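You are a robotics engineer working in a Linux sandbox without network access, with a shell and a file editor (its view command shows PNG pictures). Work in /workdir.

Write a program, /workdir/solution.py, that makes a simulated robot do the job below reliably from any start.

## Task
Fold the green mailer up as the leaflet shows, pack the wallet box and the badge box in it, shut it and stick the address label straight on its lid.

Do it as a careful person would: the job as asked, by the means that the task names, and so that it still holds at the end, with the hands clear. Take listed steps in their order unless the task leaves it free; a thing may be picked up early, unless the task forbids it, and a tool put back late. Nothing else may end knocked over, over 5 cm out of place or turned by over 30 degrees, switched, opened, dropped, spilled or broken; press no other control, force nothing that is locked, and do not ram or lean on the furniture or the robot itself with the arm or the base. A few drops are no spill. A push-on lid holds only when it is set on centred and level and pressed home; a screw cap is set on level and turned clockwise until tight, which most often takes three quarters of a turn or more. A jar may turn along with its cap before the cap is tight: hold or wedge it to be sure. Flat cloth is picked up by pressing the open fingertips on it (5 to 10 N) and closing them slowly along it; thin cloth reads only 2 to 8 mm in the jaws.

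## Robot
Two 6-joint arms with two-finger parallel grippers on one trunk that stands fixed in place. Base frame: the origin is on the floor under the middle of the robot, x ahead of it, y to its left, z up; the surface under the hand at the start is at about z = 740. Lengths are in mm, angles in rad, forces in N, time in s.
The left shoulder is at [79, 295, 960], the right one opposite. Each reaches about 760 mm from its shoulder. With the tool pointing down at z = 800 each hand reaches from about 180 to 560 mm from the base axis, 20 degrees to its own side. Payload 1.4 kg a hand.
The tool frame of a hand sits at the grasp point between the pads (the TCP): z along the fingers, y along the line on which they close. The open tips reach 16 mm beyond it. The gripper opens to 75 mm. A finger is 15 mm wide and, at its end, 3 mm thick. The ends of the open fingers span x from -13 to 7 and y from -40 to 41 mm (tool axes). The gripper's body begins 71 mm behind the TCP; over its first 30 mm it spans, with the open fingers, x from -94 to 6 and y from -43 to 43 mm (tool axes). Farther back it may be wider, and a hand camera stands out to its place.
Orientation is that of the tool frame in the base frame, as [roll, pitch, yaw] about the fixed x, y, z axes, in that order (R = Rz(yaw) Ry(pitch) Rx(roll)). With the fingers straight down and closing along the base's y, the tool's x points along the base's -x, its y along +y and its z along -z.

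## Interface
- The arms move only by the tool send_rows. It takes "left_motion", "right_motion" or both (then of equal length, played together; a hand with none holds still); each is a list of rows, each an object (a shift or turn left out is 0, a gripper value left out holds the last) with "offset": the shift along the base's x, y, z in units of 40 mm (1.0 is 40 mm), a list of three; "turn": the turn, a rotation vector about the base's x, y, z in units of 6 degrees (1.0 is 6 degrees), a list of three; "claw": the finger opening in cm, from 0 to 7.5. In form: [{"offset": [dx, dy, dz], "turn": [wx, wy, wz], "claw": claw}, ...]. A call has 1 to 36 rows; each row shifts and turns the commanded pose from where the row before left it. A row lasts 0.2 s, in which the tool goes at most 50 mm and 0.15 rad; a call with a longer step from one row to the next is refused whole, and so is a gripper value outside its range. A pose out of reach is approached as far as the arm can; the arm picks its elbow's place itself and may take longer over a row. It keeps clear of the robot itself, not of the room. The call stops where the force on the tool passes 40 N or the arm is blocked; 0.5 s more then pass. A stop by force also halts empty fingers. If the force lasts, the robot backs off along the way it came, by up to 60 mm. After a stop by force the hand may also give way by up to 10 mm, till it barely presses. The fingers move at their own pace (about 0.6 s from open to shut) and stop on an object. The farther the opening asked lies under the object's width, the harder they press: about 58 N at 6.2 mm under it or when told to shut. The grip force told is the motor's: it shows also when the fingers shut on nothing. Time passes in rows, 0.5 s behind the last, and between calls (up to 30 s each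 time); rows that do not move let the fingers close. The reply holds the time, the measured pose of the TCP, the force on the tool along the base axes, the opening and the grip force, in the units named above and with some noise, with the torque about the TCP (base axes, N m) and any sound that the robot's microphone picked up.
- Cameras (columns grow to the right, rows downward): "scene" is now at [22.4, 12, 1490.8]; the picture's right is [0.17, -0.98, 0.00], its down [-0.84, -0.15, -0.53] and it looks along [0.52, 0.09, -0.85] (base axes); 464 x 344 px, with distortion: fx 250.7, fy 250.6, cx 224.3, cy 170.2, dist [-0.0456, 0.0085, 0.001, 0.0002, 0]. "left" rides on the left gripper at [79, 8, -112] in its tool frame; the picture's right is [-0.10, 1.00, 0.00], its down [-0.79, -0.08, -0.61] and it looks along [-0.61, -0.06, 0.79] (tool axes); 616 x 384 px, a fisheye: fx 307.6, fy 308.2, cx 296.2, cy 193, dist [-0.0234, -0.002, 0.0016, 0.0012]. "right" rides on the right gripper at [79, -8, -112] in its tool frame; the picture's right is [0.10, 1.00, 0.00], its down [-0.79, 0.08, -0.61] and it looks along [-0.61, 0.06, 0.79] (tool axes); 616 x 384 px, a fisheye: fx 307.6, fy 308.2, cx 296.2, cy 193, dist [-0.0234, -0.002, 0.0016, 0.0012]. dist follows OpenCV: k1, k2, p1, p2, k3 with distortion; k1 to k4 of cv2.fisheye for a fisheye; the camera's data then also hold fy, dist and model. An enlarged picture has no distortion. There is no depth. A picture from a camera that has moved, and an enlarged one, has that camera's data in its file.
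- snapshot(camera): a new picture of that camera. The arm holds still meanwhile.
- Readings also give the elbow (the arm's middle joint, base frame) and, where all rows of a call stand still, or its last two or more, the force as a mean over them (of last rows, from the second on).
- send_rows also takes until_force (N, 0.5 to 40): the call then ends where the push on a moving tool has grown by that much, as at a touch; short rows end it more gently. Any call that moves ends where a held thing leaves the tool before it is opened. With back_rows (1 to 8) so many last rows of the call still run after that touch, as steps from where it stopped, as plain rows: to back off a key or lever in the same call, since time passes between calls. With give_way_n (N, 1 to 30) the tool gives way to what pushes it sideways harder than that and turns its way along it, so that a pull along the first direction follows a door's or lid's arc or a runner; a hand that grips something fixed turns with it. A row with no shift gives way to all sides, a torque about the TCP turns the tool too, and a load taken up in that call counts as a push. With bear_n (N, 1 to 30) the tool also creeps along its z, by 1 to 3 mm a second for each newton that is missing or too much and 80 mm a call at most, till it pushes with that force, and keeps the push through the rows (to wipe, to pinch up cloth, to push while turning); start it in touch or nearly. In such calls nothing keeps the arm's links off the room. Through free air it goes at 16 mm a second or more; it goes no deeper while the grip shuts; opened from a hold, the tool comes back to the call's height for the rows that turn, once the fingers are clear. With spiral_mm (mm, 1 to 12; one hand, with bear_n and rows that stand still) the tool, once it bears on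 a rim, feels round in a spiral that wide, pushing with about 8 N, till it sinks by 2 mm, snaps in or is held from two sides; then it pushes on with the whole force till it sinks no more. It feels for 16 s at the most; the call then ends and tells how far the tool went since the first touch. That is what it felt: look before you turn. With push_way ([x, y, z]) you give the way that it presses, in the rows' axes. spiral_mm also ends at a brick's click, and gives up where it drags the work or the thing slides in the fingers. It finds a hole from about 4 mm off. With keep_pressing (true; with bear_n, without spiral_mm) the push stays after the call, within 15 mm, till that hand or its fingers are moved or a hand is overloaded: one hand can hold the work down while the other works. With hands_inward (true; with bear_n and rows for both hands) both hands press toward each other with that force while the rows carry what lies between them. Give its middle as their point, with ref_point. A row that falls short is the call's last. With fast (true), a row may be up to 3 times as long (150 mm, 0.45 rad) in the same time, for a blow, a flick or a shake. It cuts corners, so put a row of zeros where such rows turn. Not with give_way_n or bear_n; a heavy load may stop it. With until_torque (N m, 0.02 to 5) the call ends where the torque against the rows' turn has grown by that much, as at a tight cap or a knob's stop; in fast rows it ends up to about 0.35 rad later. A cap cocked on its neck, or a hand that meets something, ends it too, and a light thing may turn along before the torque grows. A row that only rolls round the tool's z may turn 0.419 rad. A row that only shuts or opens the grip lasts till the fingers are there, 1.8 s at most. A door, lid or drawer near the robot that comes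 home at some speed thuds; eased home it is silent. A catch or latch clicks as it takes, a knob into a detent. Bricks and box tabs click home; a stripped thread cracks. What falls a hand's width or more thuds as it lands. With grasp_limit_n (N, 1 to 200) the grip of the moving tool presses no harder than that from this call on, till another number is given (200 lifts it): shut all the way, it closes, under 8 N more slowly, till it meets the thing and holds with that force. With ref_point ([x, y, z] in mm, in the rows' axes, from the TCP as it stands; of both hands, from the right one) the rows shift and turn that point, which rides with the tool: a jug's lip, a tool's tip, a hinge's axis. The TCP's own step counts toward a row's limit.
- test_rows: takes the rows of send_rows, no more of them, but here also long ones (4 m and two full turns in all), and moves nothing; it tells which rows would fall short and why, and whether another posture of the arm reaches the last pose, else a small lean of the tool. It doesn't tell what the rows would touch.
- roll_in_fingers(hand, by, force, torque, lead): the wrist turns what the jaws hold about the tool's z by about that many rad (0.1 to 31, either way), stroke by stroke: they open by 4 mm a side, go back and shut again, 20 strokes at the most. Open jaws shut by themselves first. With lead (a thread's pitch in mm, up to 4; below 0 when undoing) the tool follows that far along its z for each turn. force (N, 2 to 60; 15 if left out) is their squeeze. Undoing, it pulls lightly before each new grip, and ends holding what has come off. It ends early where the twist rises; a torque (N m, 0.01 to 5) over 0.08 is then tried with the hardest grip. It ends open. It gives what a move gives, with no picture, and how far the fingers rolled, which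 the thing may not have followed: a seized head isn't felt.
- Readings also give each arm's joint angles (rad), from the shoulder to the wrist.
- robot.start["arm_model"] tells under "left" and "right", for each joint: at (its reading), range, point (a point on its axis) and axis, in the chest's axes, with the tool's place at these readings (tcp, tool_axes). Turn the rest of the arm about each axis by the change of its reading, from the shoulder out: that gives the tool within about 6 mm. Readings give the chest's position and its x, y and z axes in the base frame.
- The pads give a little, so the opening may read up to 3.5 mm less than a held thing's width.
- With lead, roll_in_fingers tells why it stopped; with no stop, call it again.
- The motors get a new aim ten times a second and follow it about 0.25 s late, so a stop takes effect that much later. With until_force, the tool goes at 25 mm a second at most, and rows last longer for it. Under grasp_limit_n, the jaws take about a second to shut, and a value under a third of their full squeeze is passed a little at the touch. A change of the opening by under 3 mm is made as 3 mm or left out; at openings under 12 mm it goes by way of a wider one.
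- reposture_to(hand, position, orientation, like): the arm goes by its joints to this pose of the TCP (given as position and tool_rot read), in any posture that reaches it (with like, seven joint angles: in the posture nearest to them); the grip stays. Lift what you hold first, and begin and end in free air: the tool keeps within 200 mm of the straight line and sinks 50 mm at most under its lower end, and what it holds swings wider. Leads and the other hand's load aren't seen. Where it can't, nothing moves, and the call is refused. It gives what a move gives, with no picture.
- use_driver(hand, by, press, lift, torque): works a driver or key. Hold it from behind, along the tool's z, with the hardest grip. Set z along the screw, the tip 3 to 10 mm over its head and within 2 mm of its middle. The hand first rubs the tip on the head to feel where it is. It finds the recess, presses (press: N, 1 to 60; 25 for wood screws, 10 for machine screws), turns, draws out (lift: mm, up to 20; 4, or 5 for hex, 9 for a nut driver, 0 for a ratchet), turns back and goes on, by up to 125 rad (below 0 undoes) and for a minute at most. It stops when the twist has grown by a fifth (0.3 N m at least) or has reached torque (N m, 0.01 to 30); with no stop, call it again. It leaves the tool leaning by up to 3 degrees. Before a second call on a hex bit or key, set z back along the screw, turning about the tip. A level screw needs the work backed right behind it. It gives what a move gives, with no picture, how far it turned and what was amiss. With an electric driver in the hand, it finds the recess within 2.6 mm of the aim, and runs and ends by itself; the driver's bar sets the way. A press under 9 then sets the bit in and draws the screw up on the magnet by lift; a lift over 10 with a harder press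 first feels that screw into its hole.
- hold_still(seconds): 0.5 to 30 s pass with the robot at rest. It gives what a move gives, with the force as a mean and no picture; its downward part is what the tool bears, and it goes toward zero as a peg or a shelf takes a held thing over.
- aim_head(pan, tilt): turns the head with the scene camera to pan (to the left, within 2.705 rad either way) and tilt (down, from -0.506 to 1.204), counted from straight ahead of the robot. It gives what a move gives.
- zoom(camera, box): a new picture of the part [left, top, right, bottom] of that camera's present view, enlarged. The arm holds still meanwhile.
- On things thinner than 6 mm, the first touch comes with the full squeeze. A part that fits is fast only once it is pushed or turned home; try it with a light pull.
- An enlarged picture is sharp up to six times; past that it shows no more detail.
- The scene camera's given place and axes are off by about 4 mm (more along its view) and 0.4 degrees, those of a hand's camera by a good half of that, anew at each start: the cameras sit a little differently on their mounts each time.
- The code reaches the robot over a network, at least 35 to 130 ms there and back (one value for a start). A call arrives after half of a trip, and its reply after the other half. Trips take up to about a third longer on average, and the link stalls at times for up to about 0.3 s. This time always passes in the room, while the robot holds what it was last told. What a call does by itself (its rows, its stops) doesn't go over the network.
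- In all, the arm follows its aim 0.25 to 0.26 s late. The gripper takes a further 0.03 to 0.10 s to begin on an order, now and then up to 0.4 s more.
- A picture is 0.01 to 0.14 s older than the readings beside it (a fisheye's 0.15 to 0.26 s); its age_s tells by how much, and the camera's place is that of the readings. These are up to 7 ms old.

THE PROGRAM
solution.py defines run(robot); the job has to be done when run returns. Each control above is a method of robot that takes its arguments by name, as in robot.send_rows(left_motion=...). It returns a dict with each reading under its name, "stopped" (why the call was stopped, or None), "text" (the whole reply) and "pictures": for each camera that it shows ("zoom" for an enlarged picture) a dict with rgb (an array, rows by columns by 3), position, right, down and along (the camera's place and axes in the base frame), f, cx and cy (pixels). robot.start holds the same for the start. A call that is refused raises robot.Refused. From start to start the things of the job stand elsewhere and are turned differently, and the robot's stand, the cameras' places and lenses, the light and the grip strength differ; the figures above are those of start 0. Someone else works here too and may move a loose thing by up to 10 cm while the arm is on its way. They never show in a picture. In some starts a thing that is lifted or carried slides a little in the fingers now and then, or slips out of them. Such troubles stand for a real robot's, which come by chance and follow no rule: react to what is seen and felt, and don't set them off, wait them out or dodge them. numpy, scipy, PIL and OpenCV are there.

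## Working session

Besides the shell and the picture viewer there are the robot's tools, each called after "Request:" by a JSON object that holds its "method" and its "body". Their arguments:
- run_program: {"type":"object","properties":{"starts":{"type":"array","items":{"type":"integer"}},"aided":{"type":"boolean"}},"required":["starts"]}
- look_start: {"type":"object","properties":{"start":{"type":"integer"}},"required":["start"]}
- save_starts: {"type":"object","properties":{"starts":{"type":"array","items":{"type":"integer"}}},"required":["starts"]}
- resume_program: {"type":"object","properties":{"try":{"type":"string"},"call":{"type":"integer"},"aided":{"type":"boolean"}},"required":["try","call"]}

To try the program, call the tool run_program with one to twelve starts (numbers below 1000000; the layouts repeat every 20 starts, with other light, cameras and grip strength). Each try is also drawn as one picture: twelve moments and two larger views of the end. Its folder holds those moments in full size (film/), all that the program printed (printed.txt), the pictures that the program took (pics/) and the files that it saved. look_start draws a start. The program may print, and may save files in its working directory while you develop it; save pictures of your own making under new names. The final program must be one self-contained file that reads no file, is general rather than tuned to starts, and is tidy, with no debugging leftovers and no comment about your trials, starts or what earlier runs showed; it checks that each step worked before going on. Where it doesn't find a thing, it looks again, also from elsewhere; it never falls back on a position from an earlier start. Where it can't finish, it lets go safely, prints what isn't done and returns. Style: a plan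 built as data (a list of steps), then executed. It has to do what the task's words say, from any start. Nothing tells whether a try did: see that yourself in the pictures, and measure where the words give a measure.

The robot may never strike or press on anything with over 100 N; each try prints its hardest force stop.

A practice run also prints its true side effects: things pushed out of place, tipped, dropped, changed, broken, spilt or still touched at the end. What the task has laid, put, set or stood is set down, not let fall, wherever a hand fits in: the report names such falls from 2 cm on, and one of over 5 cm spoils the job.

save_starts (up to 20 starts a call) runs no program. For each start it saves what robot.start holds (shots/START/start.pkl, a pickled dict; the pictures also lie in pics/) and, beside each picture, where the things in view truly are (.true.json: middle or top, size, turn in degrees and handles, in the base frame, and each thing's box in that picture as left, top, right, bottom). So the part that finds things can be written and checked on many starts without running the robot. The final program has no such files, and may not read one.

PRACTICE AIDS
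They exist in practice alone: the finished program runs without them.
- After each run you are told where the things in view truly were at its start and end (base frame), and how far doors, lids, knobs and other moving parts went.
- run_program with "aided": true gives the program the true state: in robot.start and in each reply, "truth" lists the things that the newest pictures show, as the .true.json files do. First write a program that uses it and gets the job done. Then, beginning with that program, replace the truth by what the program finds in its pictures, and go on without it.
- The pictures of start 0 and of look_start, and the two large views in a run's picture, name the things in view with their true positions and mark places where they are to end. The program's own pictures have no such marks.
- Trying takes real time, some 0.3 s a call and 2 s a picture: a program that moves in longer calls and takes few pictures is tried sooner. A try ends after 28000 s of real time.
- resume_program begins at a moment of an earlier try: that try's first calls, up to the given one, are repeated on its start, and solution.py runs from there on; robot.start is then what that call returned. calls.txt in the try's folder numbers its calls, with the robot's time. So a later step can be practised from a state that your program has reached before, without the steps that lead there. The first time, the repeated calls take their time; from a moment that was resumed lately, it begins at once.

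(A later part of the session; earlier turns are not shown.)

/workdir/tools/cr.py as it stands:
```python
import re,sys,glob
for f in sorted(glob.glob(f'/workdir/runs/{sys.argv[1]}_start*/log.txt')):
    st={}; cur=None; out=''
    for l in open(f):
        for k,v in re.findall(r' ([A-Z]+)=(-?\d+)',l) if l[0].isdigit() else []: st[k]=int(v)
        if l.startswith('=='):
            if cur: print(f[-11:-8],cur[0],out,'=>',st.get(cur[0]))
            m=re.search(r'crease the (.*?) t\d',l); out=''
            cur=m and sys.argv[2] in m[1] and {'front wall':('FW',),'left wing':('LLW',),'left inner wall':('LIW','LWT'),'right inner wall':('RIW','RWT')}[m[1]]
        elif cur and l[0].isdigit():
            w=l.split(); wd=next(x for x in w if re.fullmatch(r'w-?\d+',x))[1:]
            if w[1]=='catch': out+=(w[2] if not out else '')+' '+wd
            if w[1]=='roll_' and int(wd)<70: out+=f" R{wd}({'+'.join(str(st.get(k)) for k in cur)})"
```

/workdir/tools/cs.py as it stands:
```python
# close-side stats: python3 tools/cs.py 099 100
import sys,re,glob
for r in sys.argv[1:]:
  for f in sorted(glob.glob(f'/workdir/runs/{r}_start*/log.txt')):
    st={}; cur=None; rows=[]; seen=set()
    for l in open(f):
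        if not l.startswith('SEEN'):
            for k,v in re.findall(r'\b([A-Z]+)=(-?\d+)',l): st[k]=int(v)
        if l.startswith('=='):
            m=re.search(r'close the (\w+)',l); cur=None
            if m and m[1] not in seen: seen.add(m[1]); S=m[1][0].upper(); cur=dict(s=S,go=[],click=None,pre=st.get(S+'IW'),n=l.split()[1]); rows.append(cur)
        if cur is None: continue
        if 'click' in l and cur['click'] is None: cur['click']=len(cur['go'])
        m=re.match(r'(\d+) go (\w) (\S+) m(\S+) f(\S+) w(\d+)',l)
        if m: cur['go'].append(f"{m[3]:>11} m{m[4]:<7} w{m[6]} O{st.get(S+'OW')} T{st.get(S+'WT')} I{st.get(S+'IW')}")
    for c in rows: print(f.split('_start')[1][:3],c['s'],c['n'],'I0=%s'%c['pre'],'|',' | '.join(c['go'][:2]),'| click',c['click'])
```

```bash
cd /workdir; sed -n 197,232p runs/113_start703/log.txt | cut -c1-150; sed -n 305,326p runs/113_start703/log.txt | cut -c1-170; python3 tools/cs.py 111 112 113 | cut -c1-200 | head -80
```

```text
== 253 fold the left back ear in t0 cpu138
  DRAG to [350.  30.] -75
  need slide the mailer 1.02
  need slide the mailer 1.16
255 bear l -115,-26,2 m0,1,1 f0,0,-8 w0 LIW=0 LLW=-3 M=[430,16,742]-97
257 bear r 118,-28,0 m-3,3,3 f0,0,-7 w0 RBE=0 RIW=0
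   ! 258 ['stopped in row 15 (left hand): the force on the tool passed its limit at 40 N (the readings are from after the stop); the commanded pose is
258 pull l -107,-124,1 m0,0,0 f0,0,0 w0 M=[389,27,742]-88
258 pull r 114,-54,2 m0,0,0 f0,0,0 w0 
PRINT Trying to fold the left back ear in: a move was stopped in row 15 (left hand): the force on the tool passed its limit at 40 N (the readings are 
259 clear l -109,-131,45 m1,6,1 f0,0,1 w22 M=[392,26,742]-89
261 clear r 114,-55,46 m0,1,2 f1,0,3 w22 BW=67
SEEN F=-3? [386.  24.] -89 [392.0, 26.0, 742.0] -89.0 fit 2
== 265 fold the left back ear in t0 cpu145
  DRAG to [350.  30.] -75
  need slide the mailer 1.14
  need slide the mailer 1.21
267 bear l -118,-24,3 m3,-1,1 f1,0,-8 w0 LIW=0 LLW=-3
269 bear r 115,-28,1 m0,3,2 f0,0,-7 w0 RBE=0 RIW=0
270 pull l -113,-79,4 m1,-10,0 f1,-3,-6 w0 M=[375,29,742]-84
270 pull r 110,-35,2 m1,4,1 f-2,-1,-4 w0 
271 follo l -113,-79,4 m1,-10,0 f1,-3,-6 w0 
271 follo r 110,-35,2 m1,4,1 f-2,-1,-4 w0 
272 follo l -113,-88,5 m2,-1,-1 f1,-3,-7 w0 M=[373,30,742]-83
272 follo r 110,-35,2 m1,4,1 f-2,-1,-4 w0 
273 follo l -113,-89,4 m2,1,0 f1,-3,-6 w0 
273 follo r 110,-35,2 m1,4,1 f-2,0,-4 w0 
274 follo l -113,-89,4 m2,1,0 f2,-3,-6 w0 
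274 follo r 110,-35,2 m1,4,1 f-2,0,-3 w0 
SEEN  [367.  28.] -83 [373.0, 30.0, 742.0] -83.0 fit 2
  need fold the left back ear 0.8
281 bear r 23,-3,-1 m2,3,4 f0,1,-23 w0 BW=67 M=[373,30,741]-83
283 push l -62,34,29 m1,-3,0 f2,1,0 w0 BW=60 LBE=130 LIW=0 LLW=-3
285 push l -110,32,26 m-1,-1,1 f-1,0,1 w0 LBE=77
287 clear r 26,-3,40 m-2,1,3 f0,0,2 w0 
SEEN BW=62? LBE=79 [367.  28.] -83 [373.0, 30.0, 741.0] -83.0 fit 2,2
  need close the left side 0.64
370 bear r 30,11,-1 m-5,9,8 f-1,1,-17 w0 BW=69 M=[416,12,741]-89 RLW=-0
373 go l -69,3,54 m1,-3,2 f0,-1,1 w56 BW=66 FW=72 LBE=104 LFE=108 LIW=24 LLW=-3 LOW=94 LWT=58
  need stand the walls up 1.01
377 bear_ r 75,1,46 m-7,3,7 f-3,2,-14 w20 LBE=89 LFE=93 LIW=23 LOW=90 LWT=63 M=[416,11,741]-88 RBE=81 RLW=-0
378 go l -73,-1,33 m0,1,0 f3,2,-19 w41 LFE=94 LIW=52 LOW=89 LWT=75 M=[417,11,741]-88 RBE=82
   ! 380 ['stopped in row 6 (left hand): the held thing left the tool; the commanded pose is now the measured one']
383 move l -74,-11,23 m1,11,10 f3,2,-17 w45 FW=79 LBE=88 LFE=88 LIW=84 LOW=85 LWT=48 M=[419,11,741]-88 RBE=71 RFE=74 ROW=0
383 move r 71,3,45 m-4,1,8 f-4,3,-13 w20 
383 go l -74,-11,23 m1,11,10 f3,2,-17 w45 
   ! 385 ['stopped in row 7 (left hand): the held thing left the tool; the commanded pose is now the measured one']
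388 move l -78,-12,25 m5,12,8 f7,4,-21 w43 FW=89 LBE=89 LIW=85 LOW=83 M=[421,16,741]-88 RBE=45 RFE=54
388 move r 81,6,39 m-14,-2,14 f-5,2,-12 w20 
388 go l -78,-12,25 m5,12,8 f7,4,-21 w43 
   ! 390 ['stopped in row 7 (left hand): the held thing left the tool; the commanded pose is now the measured one']
393 move l -76,-9,21 m3,9,12 f2,1,-17 w49 FW=87 LIW=80 LOW=84 LWT=54 M=[423,15,741]-89 RBE=66 RFE=60
393 move r 72,4,43 m-5,0,10 f-1,1,-11 w20 
393 go l -76,-9,21 m3,9,12 f2,1,-17 w49 
394 go l -110,-5,82 m0,5,2 f0,1,0 w58 LIW=78 LLW=-3 M=[423,15,742]-89
396 clear r 105,3,70 m-2,1,7 f1,0,2 w21 BW=73 FW=84 L=-0 LFE=81 M=[423,17,741]-89 RBE=67 RFE=61
397 trave r 466,-156,210 m-4,2,10 f-1,-2,13 w0 LIW=67 LLW=-3 LOW=51 LWT=44
SEEN BW=76? L=9? F=12? LFE=86(82) LOW=52 LWT=45 LIW=74(67) LW=-13(-3) RFE=61 RBE=68? RW=-11? [417.  14.] -89 [423.0, 17.0, 741.0] -89.0 fit 4,4
500 L 313 I0=15 |   -69,-2,54 m1,2,2   w55 O90 T56 I31 |   -75,-1,33 m2,1,0   w40 O90 T98 I26 | click 3
500 R 388 I0=19 |    68,-7,49 m-1,7,7  w56 O85 T57 I40 |    77,-3,29 m-4,3,4  w40 O88 T98 I30 | click 2
501 L 304 I0=14 |  -71,-10,53 m3,0,3   w57 O90 T54 I34 |  -77,-11,29 m5,1,4   w41 O90 T83 I44 | click 3
501 R 346 I0=14 |   65,-16,45 m2,6,11  w56 O88 T69 I30 |   74,-17,30 m-1,7,3  w41 O90 T99 I26 | click 2
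502 L 414 I0=20 |   -72,-8,54 m4,-2,2  w56 O91 T44 I41 |  -78,-11,29 m5,1,4   w40 O89 T92 I38 | click 3
502 R 460 I0=18 |    67,-3,53 m1,3,3   w56 O89 T54 I35 |    75,-5,29 m-2,5,4  w44 O90 T99 I28 | click 3
504 L 417 I0=9 |  -76,-11,51 m9,1,5   w56 O93 T57 I22 |  -75,-12,35 m2,2,-2  w41 O89 T73 I18 | click None
504 R 503 I0=18 |   70,-13,45 m-3,3,11 w56 O88 T65 I36 |   75,-14,27 m-2,4,6  w42 O89 T98 I28 | click 2
505 L 362 I0=20 |   -70,-8,54 m3,-2,2  w56 O92 T44 I41 |  -73,-12,26 m0,2,7   w41 O88 T94 I34 | click 2
505 R 405 I0=19 |   68,-13,48 m-1,3,8  w56 O88 T55 I39 |   74,-15,27 m-1,5,6  w41 O87 T92 I36 | click 2
506 L 335 I0=15 |  -69,-12,53 m2,2,4   w56 O90 T56 I32 |  -76,-13,29 m3,3,4   w40 O89 T98 I34 | click 2
506 R 375 I0=17 |     67,9,53 m0,1,4   w57 O88 T46 I44 |    75,12,28 m-3,-2,5 w40 O89 T98 I30 | click 2
510 L 257 I0=20 |  -67,-11,56 m0,1,1   w56 O89 T41 I47 |  -74,-15,28 m1,5,5   w40 O85 T82 I47 | click 2
510 R 324 I0=11 |    69,-3,49 m-2,3,7  w56 O89 T63 I29 |    77,-3,30 m-5,3,3  w40 O88 T98 I29 | click 2
511 L 308 I0=14 |  -74,-10,52 m7,0,4   w57 O93 T53 I29 |  -74,-14,27 m2,4,6   w42 O89 T89 I38 | click 3
511 R 356 I0=10 |   71,-11,51 m-3,1,5  w56 O89 T64 I21 |   77,-12,28 m-4,2,5  w40 O89 T98 I27 | click 3
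513 L 378 I0=19 |   -72,-9,55 m5,-1,1  w56 O91 T42 I40 |  -78,-12,28 m5,2,5   w40 O87 T90 I39 | click 4
513 R 431 I0=21 |   68,-16,51 m0,6,5   w56 O86 T49 I46 |   78,-15,31 m-5,5,2  w40 O88 T98 I31 | click 2
514 L 345 I0=15 |  -72,-14,53 m4,4,3   w56 O94 T50 I31 |  -75,-15,30 m2,5,2   w40 O89 T93 I36 | click 3
514 R 389 I0=14 |   68,-13,52 m-1,3,4  w56 O89 T62 I28 |   75,-16,28 m-2,6,5  w41 O90 T99 I27 | click 3
516 L 279 I0=17 |    -71,0,54 m3,0,2   w56 O94 T44 I36 |   -75,-3,29 m3,3,4   w40 O89 T93 I37 | click 3
516 R 322 I0=12 |   69,-15,49 m-1,5,7  w56 O86 T73 I26 |   72,-14,29 m1,4,3   w40 O90 T99 I26 | click 2
518 L 339 I0=21 |  -70,-10,57 m2,0,-1  w56 O91 T40 I44 |  -76,-13,25 m3,3,8   w46 O88 T98 I38 | click 2
518 R 381 I0=19 |   71,-11,49 m-4,1,7  w56 O87 T60 I39 |   75,-13,32 m-2,3,1  w40 O88 T98 I31 | click 2
602 L 350 I0=15 |  -75,-10,58 m7,0,-1  w55 O91 T45 I32 |  -78,-13,28 m5,3,5   w40 O88 T96 I32 | click 3
602 R 391 I0=18 |     72,2,56 m-5,-2,0 w56 O90 T52 I32 |    76,-2,31 m-3,2,2  w40 O88 T98 I30 | click 3
603 L 342 I0=9 |   -71,-6,54 m3,-4,2  w56 O92 T58 I23 |  -75,-12,38 m2,2,-5  w40 O90 T70 I22 | click 3
603 R 390 I0=15 |     70,6,49 m-2,4,7  w56 O87 T61 I30 |     78,6,27 m-5,4,6  w39 O90 T99 I27 | click 3
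604 L 359 I0=19 |  -72,-10,54 m4,0,2   w56 O91 T50 I37 |  -77,-12,29 m4,2,3   w40 O90 T98 I30 | click 3
604 R 418 I0=15 |     69,7,57 m-1,3,0  w56 O89 T54 I30 |     75,4,29 m-2,6,4  w40 O88 T98 I29 | click 2
605 L 332 I0=14 |  -71,-11,53 m4,1,4   w56 O89 T61 I29 |  -75,-13,28 m2,3,5   w43 O88 T97 I34 | click 2
605 R 372 I0=18 |   69,-14,49 m-2,4,7  w56 O87 T58 I37 |   75,-15,29 m-2,5,4  w40 O88 T98 I30 | click 3
606 L 300 I0=6 |  -71,-10,53 m3,0,3   w55 O90 T66 I20 |  -75,-12,30 m2,2,3   w40 O90 T99 I25 | click 3
606 R 349 I0=16 |   70,-13,50 m-2,3,6  w56 O87 T59 I33 |   77,-13,27 m-4,3,6  w40 O90 T98 I27 | click 3
607 L 301 I0=14 |    -73,1,54 m6,-1,2  w56 O94 T50 I29 |   -75,-3,30 m2,3,3   w40 O89 T98 I30 | click 3
607 R 358 I0=14 |     69,0,54 m-2,0,2  w55 O89 T58 I27 |    77,-1,29 m-4,1,3  w40 O88 T98 I29 | click 2
608 L 304 I0=13 |   -73,-9,54 m5,-1,2  w56 O93 T50 I27 |  -75,-13,28 m2,3,5   w40 O89 T93 I35 | click 3
608 R 352 I0=14 |    70,-2,50 m-2,2,6  w56 O89 T61 I27 |    75,-3,28 m-2,3,5  w40 O89 T98 I27 | click 3
610 L 267 I0=12 |  -69,-13,52 m2,3,4   w56 O89 T59 I31 |  -75,-14,31 m2,4,1   w40 O89 T98 I33 | click 2
610 R 319 I0=15 |    69,-2,52 m-2,2,5  w56 O90 T57 I30 |    72,-1,27 m0,1,6   w41 O88 T98 I31 | click 2
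611 L 284 I0=14 |   -73,-9,52 m6,-1,4  w56 O94 T52 I31 |  -75,-13,26 m3,3,7   w43 O89 T98 I29 | click 3
611 R 329 I0=16 |    69,-2,50 m-2,2,6  w56 O87 T58 I33 |    75,-2,27 m-3,2,5  w41 O89 T98 I29 | click 2
612 L 350 I0=23 |  -68,-16,52 m0,6,4   w56 O86 T17 I82 |  -75,-14,29 m2,4,4   w40 O84 T18 I113 | click None
615 L 325 I0=18 |  -74,-12,54 m6,2,2   w56 O92 T47 I34 |  -77,-13,25 m4,3,8   w43 O88 T96 I33 | click 3
615 R 380 I0=23 |   68,-13,50 m0,3,6   w56 O87 T46 I53 |   74,-15,30 m-1,5,3  w40 O88 T98 I34 | click 2
700 L 342 I0=14 |    -72,0,51 m4,0,5   w55 O91 T53 I33 |   -75,-2,29 m2,2,4   w40 O89 T88 I39 | click 3
700 R 408 I0=18 |   68,-15,46 m0,5,10  w56 O86 T63 I38 |   75,-14,30 m-2,4,3  w41 O88 T98 I29 | click 2
701 L 293 I0=10 |   -72,-2,53 m4,2,3   w56 O95 T60 I22 |   -75,-6,31 m2,6,2   w40 O89 T95 I36 | click 3
701 R 372 I0=12 |   71,-16,45 m-3,6,11 w56 O84 T74 I27 |   76,-11,30 m-3,1,3  w39 O90 T98 I26 | click 3
702 L 361 I0=10 |  -75,-12,52 m8,2,4   w56 O91 T57 I25 |  -78,-15,25 m5,5,7   w41 O89 T97 I29 | click 3
702 R 405 I0=16 |   69,-13,53 m-2,3,3  w56 O87 T59 I32 |   76,-15,31 m-3,5,1  w40 O89 T98 I28 | click 2
703 L 340 I0=8 |    -69,3,54 m1,-3,2  w56 O94 T58 I24 |   -73,-1,33 m0,1,0   w41 O89 T75 I52 | click None
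704 L 457 I0=7 |    -72,0,53 m4,0,3   w56 O94 T57 I20 |   -75,-5,25 m2,5,7   w41 O89 T98 I28 | click 3
704 R 502 I0=16 |   66,-15,48 m1,5,8   w56 O88 T61 I33 |   74,-17,26 m-1,7,6  w42 O88 T98 I29 | click 3
705 L 349 I0=15 |   -70,-9,55 m2,-1,1  w56 O92 T52 I32 |  -73,-14,31 m0,4,2   w42 O90 T87 I40 | click 2
705 R 391 I0=13 |   68,-15,46 m-1,5,10 w56 O87 T70 I29 |   74,-16,30 m-1,6,3  w40 O90 T99 I26 | click 2
709 L 390 I0=12 |  -67,-16,52 m0,6,4   w56 O88 T62 I28 |  -78,-16,25 m5,6,8   w41 O89 T97 I31 | click 2
709 R 450 I0=10 |   69,-13,48 m-1,3,8  w56 O87 T71 I27 |   75,-13,31 m-2,3,2  w40 O88 T98 I29 | click 2
710 L 283 I0=13 |   -68,-9,52 m1,-1,4  w56 O92 T56 I29 |  -75,-14,28 m2,4,4   w41 O89 T98 I29 | click 2
710 R 334 I0=14 |    69,-1,52 m-1,1,4  w56 O90 T57 I29 |    76,-3,28 m-4,3,4  w41 O88 T98 I29 | click 2
711 L 327 I0=16 |  -68,-12,51 m1,2,5   w56 O88 T59 I36 |  -75,-14,27 m2,4,6   w43 O90 T96 I30 | click 2
711 R 369 I0=15 |    70,-3,50 m-3,3,6  w56 O88 T61 I30 |    76,-2,28 m-4,2,4  w41 O88 T98 I29 | click 3
712 L 288 I0=15 |  -68,-12,50 m1,2,6   w56 O88 T60 I35 |  -74,-14,30 m1,4,3   w41 O89 T93 I35 | click 3
712 R 336 I0=12 |   70,-14,50 m-2,4,6  w56 O88 T65 I30 |   76,-15,32 m-3,5,1  w41 O89 T98 I28 | click 2
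715 L 299 I0=9 |   -71,-9,54 m4,-1,2  w56 O92 T58 I24 |   -76,-9,39 m3,-1,-6 w42 O90 T69 I22 | click None
715 R 403 I0=14 |   71,-10,51 m-4,0,5  w56 O87 T65 I28 |   74,-14,29 m-1,4,4  w40 O88 T98 I29 | click 2
719 L 350 I0=12 |  -72,-10,55 m4,0,1   w55 O94 T53 I26 |  -77,-13,30 m4,3,3   w40 O89 T98 I27 | click 3
719 R 417 I0=18 |    104,4,57 m-37,-14,-1 w58 O90 T9 I20 |    97,-8,19 m0,0,0   w38 O55 T9 I20 | click None
```

```bash
cd /workdir; for d in runs/11[1-3]_start*; do awk -v d=${d##*start} '/== .*close the left side/{c++} c==1&&/ go l /&&!a{a=$0} c==1&&/bear_ r/&&!b{b=$0;next} c==1&&b&&/ go l /&&!e{e=$0} END{if(b){n=split(a,A," "); s="";for(i=1;i<=n;i++) if(A[i]~/^(BW|FW)=/) s=s" "A[i]; n=split(b,B," "); t=B[4]" "B[5]" "B[6]" "B[7];for(i=8;i<=n;i++) if(B[i]~/^(BW|FW|RBE|RFE|LBE|LFE)=/) t=t" "B[i]; n=split(e,E," "); u=E[5];for(i=8;i<=n;i++) if(E[i]~/^(BW|FW|RBE|RFE|LWT|LIW)=/) u=u" "E[i]; printf "%s%-13s| %-72s| %s\n",d,s,t,u}}' $d/log.txt; done
```

```text
500 BW=69 FW=73 | 76,0,47 m-9,4,6 f-3,1,-14 w23 LBE=89 LFE=89 RBE=76 RFE=77               | m2,1,0 LIW=26 LWT=98 RBE=78 RFE=79
501 BW=71 FW=75 | 83,0,46 m-9,4,6 f-3,1,-14 w20 FW=92 LBE=89 LFE=89 RBE=70 RFE=76         | m5,1,4 FW=91 LIW=44 LWT=83 RFE=80
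502 BW=75 FW=77 | 74,-3,49 m-7,7,3 f-3,2,-15 w22 LBE=89 LFE=89 RBE=78 RFE=77              | m5,1,4 FW=91 LIW=38 LWT=92 RBE=77 RFE=80
504 BW=74 FW=77 | 74,-6,48 m-6,10,5 f-3,2,-14 w21 LBE=90 LFE=89                           | m2,2,-2 FW=92 LIW=18 LWT=73 RFE=77
505 BW=73 FW=75 | 77,-5,45 m-9,9,8 f-5,3,-15 w21 LBE=89 LFE=89 RBE=76 RFE=74              | m0,2,7
506 BW=73 FW=76 | 80,-3,44 m-6,7,8 f-2,2,-13 w20 FW=92 LBE=89 LFE=89 RBE=73 RFE=74        | m3,3,4 FW=91 LIW=34 LWT=98 RBE=74 RFE=75
510 BW=72 FW=76 | 70,0,49 m-3,4,4 f-1,1,-13 w21 LBE=89 RBE=89                             | m1,5,5
511 BW=70 FW=77 | 74,-1,47 m-6,5,6 f-3,2,-14 w22 LBE=89 LFE=89                            | m2,4,6 FW=91 LIW=38 LWT=89 RFE=78
513 BW=71 FW=76 | 71,2,50 m-4,2,3 f-1,0,-12 w21 LBE=89 LFE=89 RBE=86 RFE=75               | m5,2,5 LIW=39 LWT=90 RBE=87
514 BW=69 FW=73 | 75,-3,47 m-8,7,6 f-3,3,-14 w21 LBE=90 LFE=89 RFE=74                     | m2,5,2 FW=91 LIW=36 LWT=93 RFE=77
516 BW=72 FW=71 | 72,-2,49 m-5,6,4 f-4,3,-14 w21 LBE=89 LFE=89 RFE=80                     | m3,3,4 LIW=37 LWT=93 RFE=83
518 BW=72 FW=75 | 75,-2,48 m-7,6,5 f-4,2,-15 w21 LBE=89 LFE=89 RBE=80                     | m3,3,8 FW=87 LIW=38 LWT=98 RBE=83 RFE=77
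602 BW=75 FW=77 | 74,-1,49 m-7,5,4 f-4,2,-15 w21 LBE=89 LFE=89 RFE=77                     | m5,3,5 FW=91 LIW=32 LWT=96 RFE=81
603 BW=69 FW=75 | 75,-4,44 m-8,8,9 f-4,3,-13 w22 LBE=89 LFE=89                            | m2,2,-5 LIW=22 LWT=70
604 BW=75 FW=78 | 73,-1,47 m-6,5,6 f-4,2,-14 w23 LBE=89 LFE=89 RBE=84 RFE=78              | m4,2,3 FW=89 LIW=30 LWT=98 RBE=85 RFE=75
605 BW=76 FW=78 | 86,-3,43 m-12,7,8 f-4,2,-15 w21 LBE=89 LFE=89 RBE=81 RFE=80             | m2,3,5 FW=91 LIW=34 LWT=97 RBE=83 RFE=85
606 BW=75 FW=77 | 83,-3,44 m-9,7,8 f-2,2,-14 w23 LBE=89 LFE=89 RBE=89 RFE=72              | m2,2,3 LIW=25 LWT=99 RBE=91 RFE=73
607 BW=69 FW=73 | 73,0,48 m-6,4,5 f-2,1,-13 w20 LBE=89 LFE=89 RBE=81 RFE=79               | m2,3,3 LIW=30 LWT=98 RBE=80 RFE=80
608 BW=68 FW=74 | 76,-1,45 m-8,5,8 f-4,2,-15 w22 LBE=89 LFE=89 RFE=74                     | m2,3,5 FW=91 LIW=35 LWT=93 RFE=77
610 BW=70 FW=74 | 75,-1,47 m-8,5,6 f-3,1,-14 w21 LBE=89 LFE=89 RBE=76                     | m2,4,1 FW=91 LIW=33 LWT=98 RBE=77 RFE=78
611 BW=70 FW=74 | 75,-1,47 m-7,5,6 f-2,1,-13 w20 LBE=90 LFE=89 RBE=79 RFE=79              | m3,3,7 FW=91 LIW=29 LWT=98 RBE=80 RFE=80
612 BW=72 FW=76 | 75,-1,46 m-8,5,7 f-6,2,-15 w20 LBE=89 LFE=89 RFE=76                     | m2,4,4
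615 BW=73 FW=76 | 79,-3,48 m-4,7,4 f-2,2,-13 w21 LBE=89 LFE=89 RBE=83 RFE=71              | m4,3,8 FW=85 LIW=33 LWT=96 RBE=89
700 BW=73 FW=76 | 72,1,50 m-5,3,3 f-2,0,-14 w21 LBE=89 LFE=89 RBE=83 RFE=74               | m2,2,4 LIW=39 LWT=88 RBE=85
701 BW=67 FW=73 | 69,0,47 m-2,4,6 f-1,1,-13 w21 LBE=89 LFE=89 RBE=89 RFE=76               | m2,6,2 LIW=36 LWT=95 RBE=90
702 BW=75 FW=78 | 70,0,51 m-3,4,2 f-2,2,-14 w21 LBE=89 LFE=89 RBE=83                      | m5,5,7 FW=86 LIW=29 LWT=97 RBE=84
703 BW=66 FW=72 | 75,1,46 m-7,3,7 f-3,2,-14 w20 LBE=89 LFE=93 RBE=81                      | m0,1,0 LIW=52 LWT=75 RBE=82
704 BW=65 FW=75 | 75,0,44 m-8,4,9 f-3,2,-13 w20 LBE=90 LFE=90 RBE=69 RFE=78               | m2,5,7 LIW=28 LWT=98
705 BW=74 FW=75 | 74,-1,47 m-7,5,6 f-3,2,-14 w20 LBE=89 LFE=89 RBE=82 RFE=71              | m0,4,2 LIW=40 LWT=87 RBE=85
709 BW=69 FW=74 | 76,-2,50 m-9,6,3 f-2,1,-14 w24 FW=86 LBE=89 RBE=77 RFE=71               | m5,6,8 FW=85 LIW=31 LWT=97 RBE=79
710 BW=70 FW=69 | 72,-4,48 m-5,8,5 f-2,1,-14 w23 LBE=89 LFE=89 RBE=83 RFE=79              | m2,4,4 FW=88 LWT=98 RBE=85 RFE=80
711 BW=75 FW=77 | 73,-2,48 m-6,6,5 f-3,2,-14 w21 FW=92 RBE=78 RFE=79                      | m2,4,6
712 BW=74 FW=70 | 73,1,51 m-5,3,2 f-3,1,-14 w23 LBE=89 RBE=83 RFE=68                      | m1,4,3 LIW=35 LWT=93 RBE=87 RFE=69
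715 BW=75 FW=76 | 74,-2,47 m-7,6,6 f-5,2,-14 w22 LBE=89 LFE=89 RBE=77 RFE=80              | m3,-1,-6 LIW=22 LWT=69 RBE=78 RFE=81
719 BW=70 FW=73 | 73,-1,48 m-5,5,5 f-3,2,-14 w22 LBE=90 LFE=89 RBE=80 RFE=79              | m4,3,3 FW=91 LIW=27 LWT=98 RBE=81
```

```bash
cd /workdir; for s in 111_start504 112_start603 113_start715; do echo $s; sed -n '/== .*close the left side/,/== .*crease the right/p' runs/$s/log.txt | grep -vE 'follo|pull|need slide|DRAG|move [lr]|  !' | cut -c1-140 | sed -n '/bear_ r/,$p' | head -24; done
```

```text
111_start504
426 bear_ r 74,-6,48 m-6,10,5 f-3,2,-14 w21 LBE=90 LFE=89 LOW=90 LWT=58 M=[414,18,741]-90 RLW=-1
427 go l -75,-12,35 m2,2,-2 f6,3,-22 w41 FW=92 LBE=89 LIW=18 LOW=89 LWT=73 RFE=77
431 go l -67,2,67 m-6,-12,-34 f10,6,-28 w39 LIW=12 LLW=5 LOW=90 LWT=70 M=[424,16,741]-95 RBE=81 RFE=79
435 go l -69,5,66 m-4,-15,-33 f10,6,-28 w39 LBE=86 LOW=75 LWT=86 M=[425,15,741]-96 RBE=83 RFE=80
439 go l -67,4,66 m-6,-14,-33 f9,5,-28 w38 LBE=85 LFE=88 LIW=18 LOW=71 LWT=84 M=[426,15,741]-96 RBE=84 RFE=81
440 go l -111,-12,87 m1,2,-2 f0,0,0 w58 BW=82 FW=92 LIW=12 LOW=42 LWT=51 M=[424,16,741]-95 RBE=83
442 clear r 102,-4,80 m0,2,0 f1,-1,1 w21 BW=80 FW=82 L=-0 LFE=79 RBE=78 RFE=76 TF=-0
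SEEN LOW=44 LWT=59(51) LIW=2(13) [421.  14.] -95 [424.0, 16.0, 741.0] -95.0 fit 7,4
== 444 close the left side t0 cpu297
446 bear l -58,-30,-3 m-2,5,6 f0,0,-6 w0 LBE=77 LIW=12 LLW=5 LOW=42 LWT=51
448 bear r 117,-32,1 m-2,7,4 f-1,0,-7 w0 
SEEN BW=74? [460.  90.] -80 [464.0, 92.0, 741.0] -80.0 fit 4
  need close the left side 0.72
460 bear r 28,-6,1 m-3,6,6 f-1,1,-15 w0 BW=75 M=[464,92,741]-80 RLW=-1
462 go l -73,-16,48 m5,6,8 f0,0,0 w56 BW=73 FW=79 LBE=86 LFE=87 LIW=19 LOW=82 LWT=76
  need stand the walls up 1.12
465 settl r 70,0,80 m0,3,4 f2,-1,1 w63 LOW=81 LWT=77 M=[464,92,741]-81 RLW=-1
466 settl r 70,3,85 m0,0,-2 f2,-1,1 w63 
467 bear_ r 74,-2,46 m-7,6,7 f0,0,-12 w21 LBE=89 LIW=18 LLW=5 LOW=80 LWT=80 M=[464,93,742]-80
468 go l -80,-17,25 m7,7,8 f7,3,-22 w40 FW=85 LFE=88 LIW=50 LOW=85 LWT=78 M=[464,92,741]-80 RBE=80
473 go l -74,-26,18 m1,16,15 f3,3,-18 w47 
474 go l -116,-18,71 m7,8,13 f-1,-1,2 w58 LIW=84 LLW=5 M=[468,89,742]-82 RBE=73 RFE=73
475 trave l -399,-138,209 m6,7,11 f4,1,13 w0 BW=91 FW=86 L=-0 M=[468,90,742]-82 TF=-0
476 clear r 105,-4,65 m-4,3,12 f1,0,2 w21 BW=90 FW=88 LWT=95 M=[468,89,742]-82 RBE=72 RFE=61
112_start603
352 bear_ r 75,-4,44 m-8,8,9 f-4,3,-13 w22 LBE=89 LFE=89 LOW=90 LWT=60
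353 go l -75,-12,38 m2,2,-5 f7,5,-25 w40 LIW=22 LWT=70
358 go l -72,-18,25 m-1,8,8 f2,1,-19 w45 
362 go l -74,-21,26 m1,11,7 f5,3,-20 w41 FW=89 LIW=90 LOW=89 M=[415,21,741]-90
363 go l -109,-10,85 m-1,0,0 f-1,0,0 w58 M=[415,21,741]-89
365 clear r 101,-3,71 m-1,2,6 f2,-1,2 w22 BW=87 FW=89 L=-0 M=[415,21,741]-90 RBE=77 RFE=72
366 trave r 478,-147,211 m-2,3,9 f-1,-1,12 w0 LFE=89 LIW=90 LOW=89
SEEN FW=89? BW=89? L=-1? LFE=89 LBE=89? LOW=89 LWT=89 LIW=89 RFE=73 [412.  19.] -89 [415.0, 21.0, 741.0] -90.0 fit 5,5
== 369 crease the right inner wall t0 cpu204
113_start715
309 bear_ r 74,-2,47 m-7,6,6 f-5,2,-14 w22 LBE=89 LFE=89 LIW=23 LOW=90 LWT=59 RBE=77 RFE=80
310 go l -76,-9,39 m3,-1,-6 f8,4,-23 w42 LIW=22 LWT=69 RBE=78 RFE=81
314 go l -60,1,70 m-13,-11,-37 f5,5,-27 w39 LBE=88 LIW=13 LOW=83 LWT=82 M=[388,-33,741]-101 RBE=82 RFE=82
318 go l -58,1,70 m-15,-11,-37 f5,5,-26 w38 LIW=19 LOW=80 LWT=81 M=[389,-33,741]-101 RBE=83 RFE=83
322 go l -57,-1,69 m-16,-9,-36 f5,5,-26 w39 LIW=21 LOW=78 LWT=80
323 go l -108,-11,86 m-2,1,-1 f-1,0,0 w58 LBE=82 LFE=87 LIW=13 LOW=43 LWT=51 ROW=0
325 clear r 103,1,78 m0,0,1 f1,0,1 w22 BW=80 FW=83 L=-0 LBE=78 RBE=76 RFE=76
SEEN LOW=49? LWT=106(50) LIW=92(13) [387. -34.] -101 [389.0, -33.0, 741.0] -101.0 fit 6,8
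== 327 close the left side t0 cpu180
328 trave l -49,-28,62 m-11,3,-32 f-1,4,-14 w0 BW=77 FW=80 LBE=88 LFE=85 LIW=49 LLW=4 LOW=71 LWT=61 M=[382,-46,741]-97
329 bear l -33,-29,46 m-27,4,-41 f-1,6,-26 w0 BW=87 L=-1 LBE=138 LFE=98 LIW=68 LOW=91 LWT=43 M=[383,-46,741]-97
331 bear r 117,-28,2 m-2,3,3 f-1,0,-7 w0 LBE=127 LFE=97 LIW=73 LWT=42 M=[383,-45,741]-97
PRINT Trying to close the left side: a move was stopped in row 1 (left hand): the force on the tool passed its limit at 40 N (the readings a
335 clear l -97,-36,45 m3,4,2 f0,0,2 w22 LBE=87 LFE=87 LIW=60 LOW=81 LWT=59 M=[409,38,741]-99
336 trave l -462,-223,218 m6,10,2 f1,1,0 w0 BW=80 L=-0 LBE=80 M=[409,38,742]-99
337 clear r 83,14,45 m0,-1,0 f0,0,1 w22 BW=79 M=[409,36,742]-99
SEEN FW=80? LFE=70(79) LBE=86(81) LWT=83(50) LIW=14(51) [407.  34.] -100 [409.0, 36.0, 742.0] -99.0 fit 4
== 341 close the left side t0 cpu225
343 bear l -62,-26,2 m2,1,2 f-1,0,-7 w0 LFE=78 LIW=50 LLW=4 LOW=51 LWT=50 M=[409,36,741]-99
345 bear r 119,-27,3 m-4,2,3 f-2,1,-8 w0 
SEEN LWT=82(50) LIW=14(51) [412.  14.] -92 [414.0, 16.0, 742.0] -92.0 fit 4
  need close the left side 0.56
357 bear r 27,-7,1 m-2,7,6 f-2,1,-18 w0 BW=78 L=-0 M=[414,16,741]-92
359 go l -73,-18,46 m6,8,10 f-1,0,1 w56 BW=77 FW=78 LBE=84 LFE=84 LIW=62 LLW=4 LOW=73 LWT=50
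```

```bash
cd /workdir; for r in 111 112 113; do python3 tools/cr.py $r inner | cut -c1-170; done | head -90
```

```text
500 LIW l 66 66 R60(13+9) 44 59 59 R55(33+0) => 15
500 RIW r 45 59 53 R53(22+0) 66 65 R58(39+3) => 19
501 LIW l 66 66 R63(12+10) 46 56 57 R53(33+1) => 14
501 RIW r 44 62 62 R62(12+11) 56 56 R55(32+0) => 14
502 LIW l 46 60 57 R53(22+0) 59 57 R54(41+0) => 20
502 RIW r 44 55 52 R52(21+0) 56 56 R53(38+-1) => 18
504 LIW l 44 63 64 R63(11+12) 62 62 R61(18+14) => 6
504 LIW l 66 66 R63(19+9) 62 62 R60(25+12) => 9
504 RIW r 44 56 56 R54(21+0) 61 61 R58(38+4) => 18
505 LIW l 62 63 R59(15+6) 63 63 R50(10+0) => 10
505 LIW l 61 57 R53(30+0) 58 56 R53(41+0) => 20
505 RIW r 44 57 56 R55(21+0) 67 66 R57(38+4) => 19
506 LIW l 46 58 55 R55(22+0) 66 66 R59(31+11) => 15
506 RIW r 44 60 60 R60(15+7) 62 56 R52(37+0) => 17
510 LIW l 44 58 59 R56(21+1) 59 58 R52(41+0) => 20
510 RIW r 44 60 60 R59(15+7) 52 51 R44(1+-1) 54 62 R53(32+-2) => 11
511 LIW l 66 66 R62(12+10) 44 59 59 R54(32+0) => 14
511 RIW r 44 45 62 62 R61(12+10) 60 60 R58(24+8) => 10
513 LIW l 65 62 R62(11+11) 62 62 R61(19+14) => 6
513 LIW l 59 59 R58(24+5) 59 55 R54(39+0) => 19
513 RIW r 47 59 59 R53(23+0) 56 55 R54(42+0) => 21
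514 LIW l 44 62 62 R59(15+6) 56 56 R54(34+0) => 15
514 RIW r 44 45 60 60 R59(16+7) 62 62 R58(30+7) => 14
516 LIW l 59 57 R52(21+0) 60 60 R55(35+2) => 17
516 RIW r 44 46 62 59 R58(17+7) 66 63 R60(26+13) => 12
518 LIW l 65 65 R64(11+11) 60 60 R43(10+0) 55 55 R54(43+0) => 21
518 RIW r 44 57 55 R55(22+0) 66 66 R57(34+8) => 19
602 LIW l 46 65 65 R64(11+11) 62 59 R52(34+1) => 15
602 RIW r 44 60 59 R59(16+7) 58 58 R54(37+0) => 18
603 LIW l 65 65 R64(11+11) 62 62 R59(24+9) => 9
603 RIW r 45 62 62 R59(13+9) 57 57 R56(32+1) => 15
604 LIW l 45 64 64 R63(11+11) 62 63 R58(24+9) => 12
604 LIW l 63 63 R60(29+5) 55 55 R53(40+0) => 19
604 RIW r 44 60 60 R59(15+7) 58 57 R56(33+2) => 15
605 LIW l 45 63 63 R60(13+9) 59 59 R55(32+2) => 14
605 RIW r 45 62 60 R59(16+7) 60 60 R56(37+1) => 18
606 LIW l 45 65 65 R62(12+11) 62 62 R61(18+14) => 6
606 RIW r 45 46 58 58 R58(16+6) 58 59 R52(36+0) => 16
607 LIW l 52 62 R62(10+10) 59 59 R54(32+0) => 14
607 RIW r 63 63 R63(11+11) 44 58 57 R54(32+1) => 14
608 LIW l 44 60 60 R60(14+8) 59 59 R55(30+1) => 13
608 RIW r 46 65 62 R62(12+12) 63 63 R55(31+0) => 14
610 LIW l 59 59 R56(19+2) 62 62 R43(12+1) 53 54 R51(32+-3) => 12
610 RIW r 44 62 62 R61(12+11) 56 56 R52(34+0) => 15
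611 LIW l 44 59 60 R58(16+6) 60 60 R56(35+0) => 14
611 RIW r 43 60 60 R59(15+7) 59 58 R55(36+0) => 16
612 LIW l 44 65 65 R61(12+11) 60 62 R43(9+1) 53 59 R50(33+-3) => 14
612 LIW l 58 57 R56(33+2) 58 57 R52(45+0) => 23
615 LIW l 63 63 R59(14+8) 60 60 R60(23+9) => 9
615 LIW l 66 66 R63(23+8) 61 61 R57(37+5) => 18
615 RIW r 44 52 48 R44(1+0) 44 51 51 R47(34+0) 57 58 R53(46+0) => 23
700 LIW l 66 66 R63(12+10) 44 62 57 R52(32+0) => 14
700 RIW r 43 56 55 R55(22+0) 65 62 R53(39+0) => 18
701 LIW l 45 64 64 R63(12+11) 62 62 R59(25+6) => 10
701 RIW r 44 60 59 R58(14+8) 60 57 R54(29+0) => 12
702 LIW l 46 64 63 R60(13+10) 54 51 R51(29+0) => 10
702 RIW r 44 59 59 R59(15+7) 59 58 R55(35+0) => 16
703 LIW l 46 63 63 R60(13+10) 60 60 R60(23+9) => 8
704 LIW l 61 60 R59(13+7) 62 60 R59(22+8) => 7
704 RIW r 44 60 60 R56(20+1) 57 56 R52(35+1) => 16
705 LIW l 45 63 63 R55(21+0) 59 60 R53(35+0) => 15
705 RIW r 44 56 56 R56(21+1) 66 66 R62(30+10) => 13
709 LIW l 45 66 66 R62(11+11) 61 60 R57(26+5) => 12
709 RIW r 44 59 59 R59(15+6) 55 56 R53(30+0) => 10
710 LIW l 45 63 63 R59(15+8) 59 59 R56(31+2) => 13
710 RIW r 58 56 R51(20+0) 56 55 R54(33+0) => 14
711 LIW l 62 62 R59(14+8) 45 62 62 R58(22+7) => 8
711 LIW l 62 62 R60(22+8) 57 55 R54(35+0) => 16
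711 RIW r 43 59 59 R58(15+7) 62 61 R57(35+1) => 15
712 LIW l 62 62 R61(11+11) 59 59 R59(22+8) => 7
712 LIW l 61 59 R58(26+4) 63 62 R57(33+4) => 15
712 RIW r 62 62 R59(20+3) 56 56 R55(33+0) => 12
715 LIW l 44 60 60 R60(13+8) 60 60 R57(25+4) => 9
715 RIW r 45 60 60 R60(14+8) 52 51 R46(0+0) 57 58 R54(31+0) => 14
719 LIW l 67 66 R63(12+11) 62 62 R56(27+2) => 12
719 RIW r 45 44 57 54 R54(22+0) 60 56 R52(38+0) => 18
```

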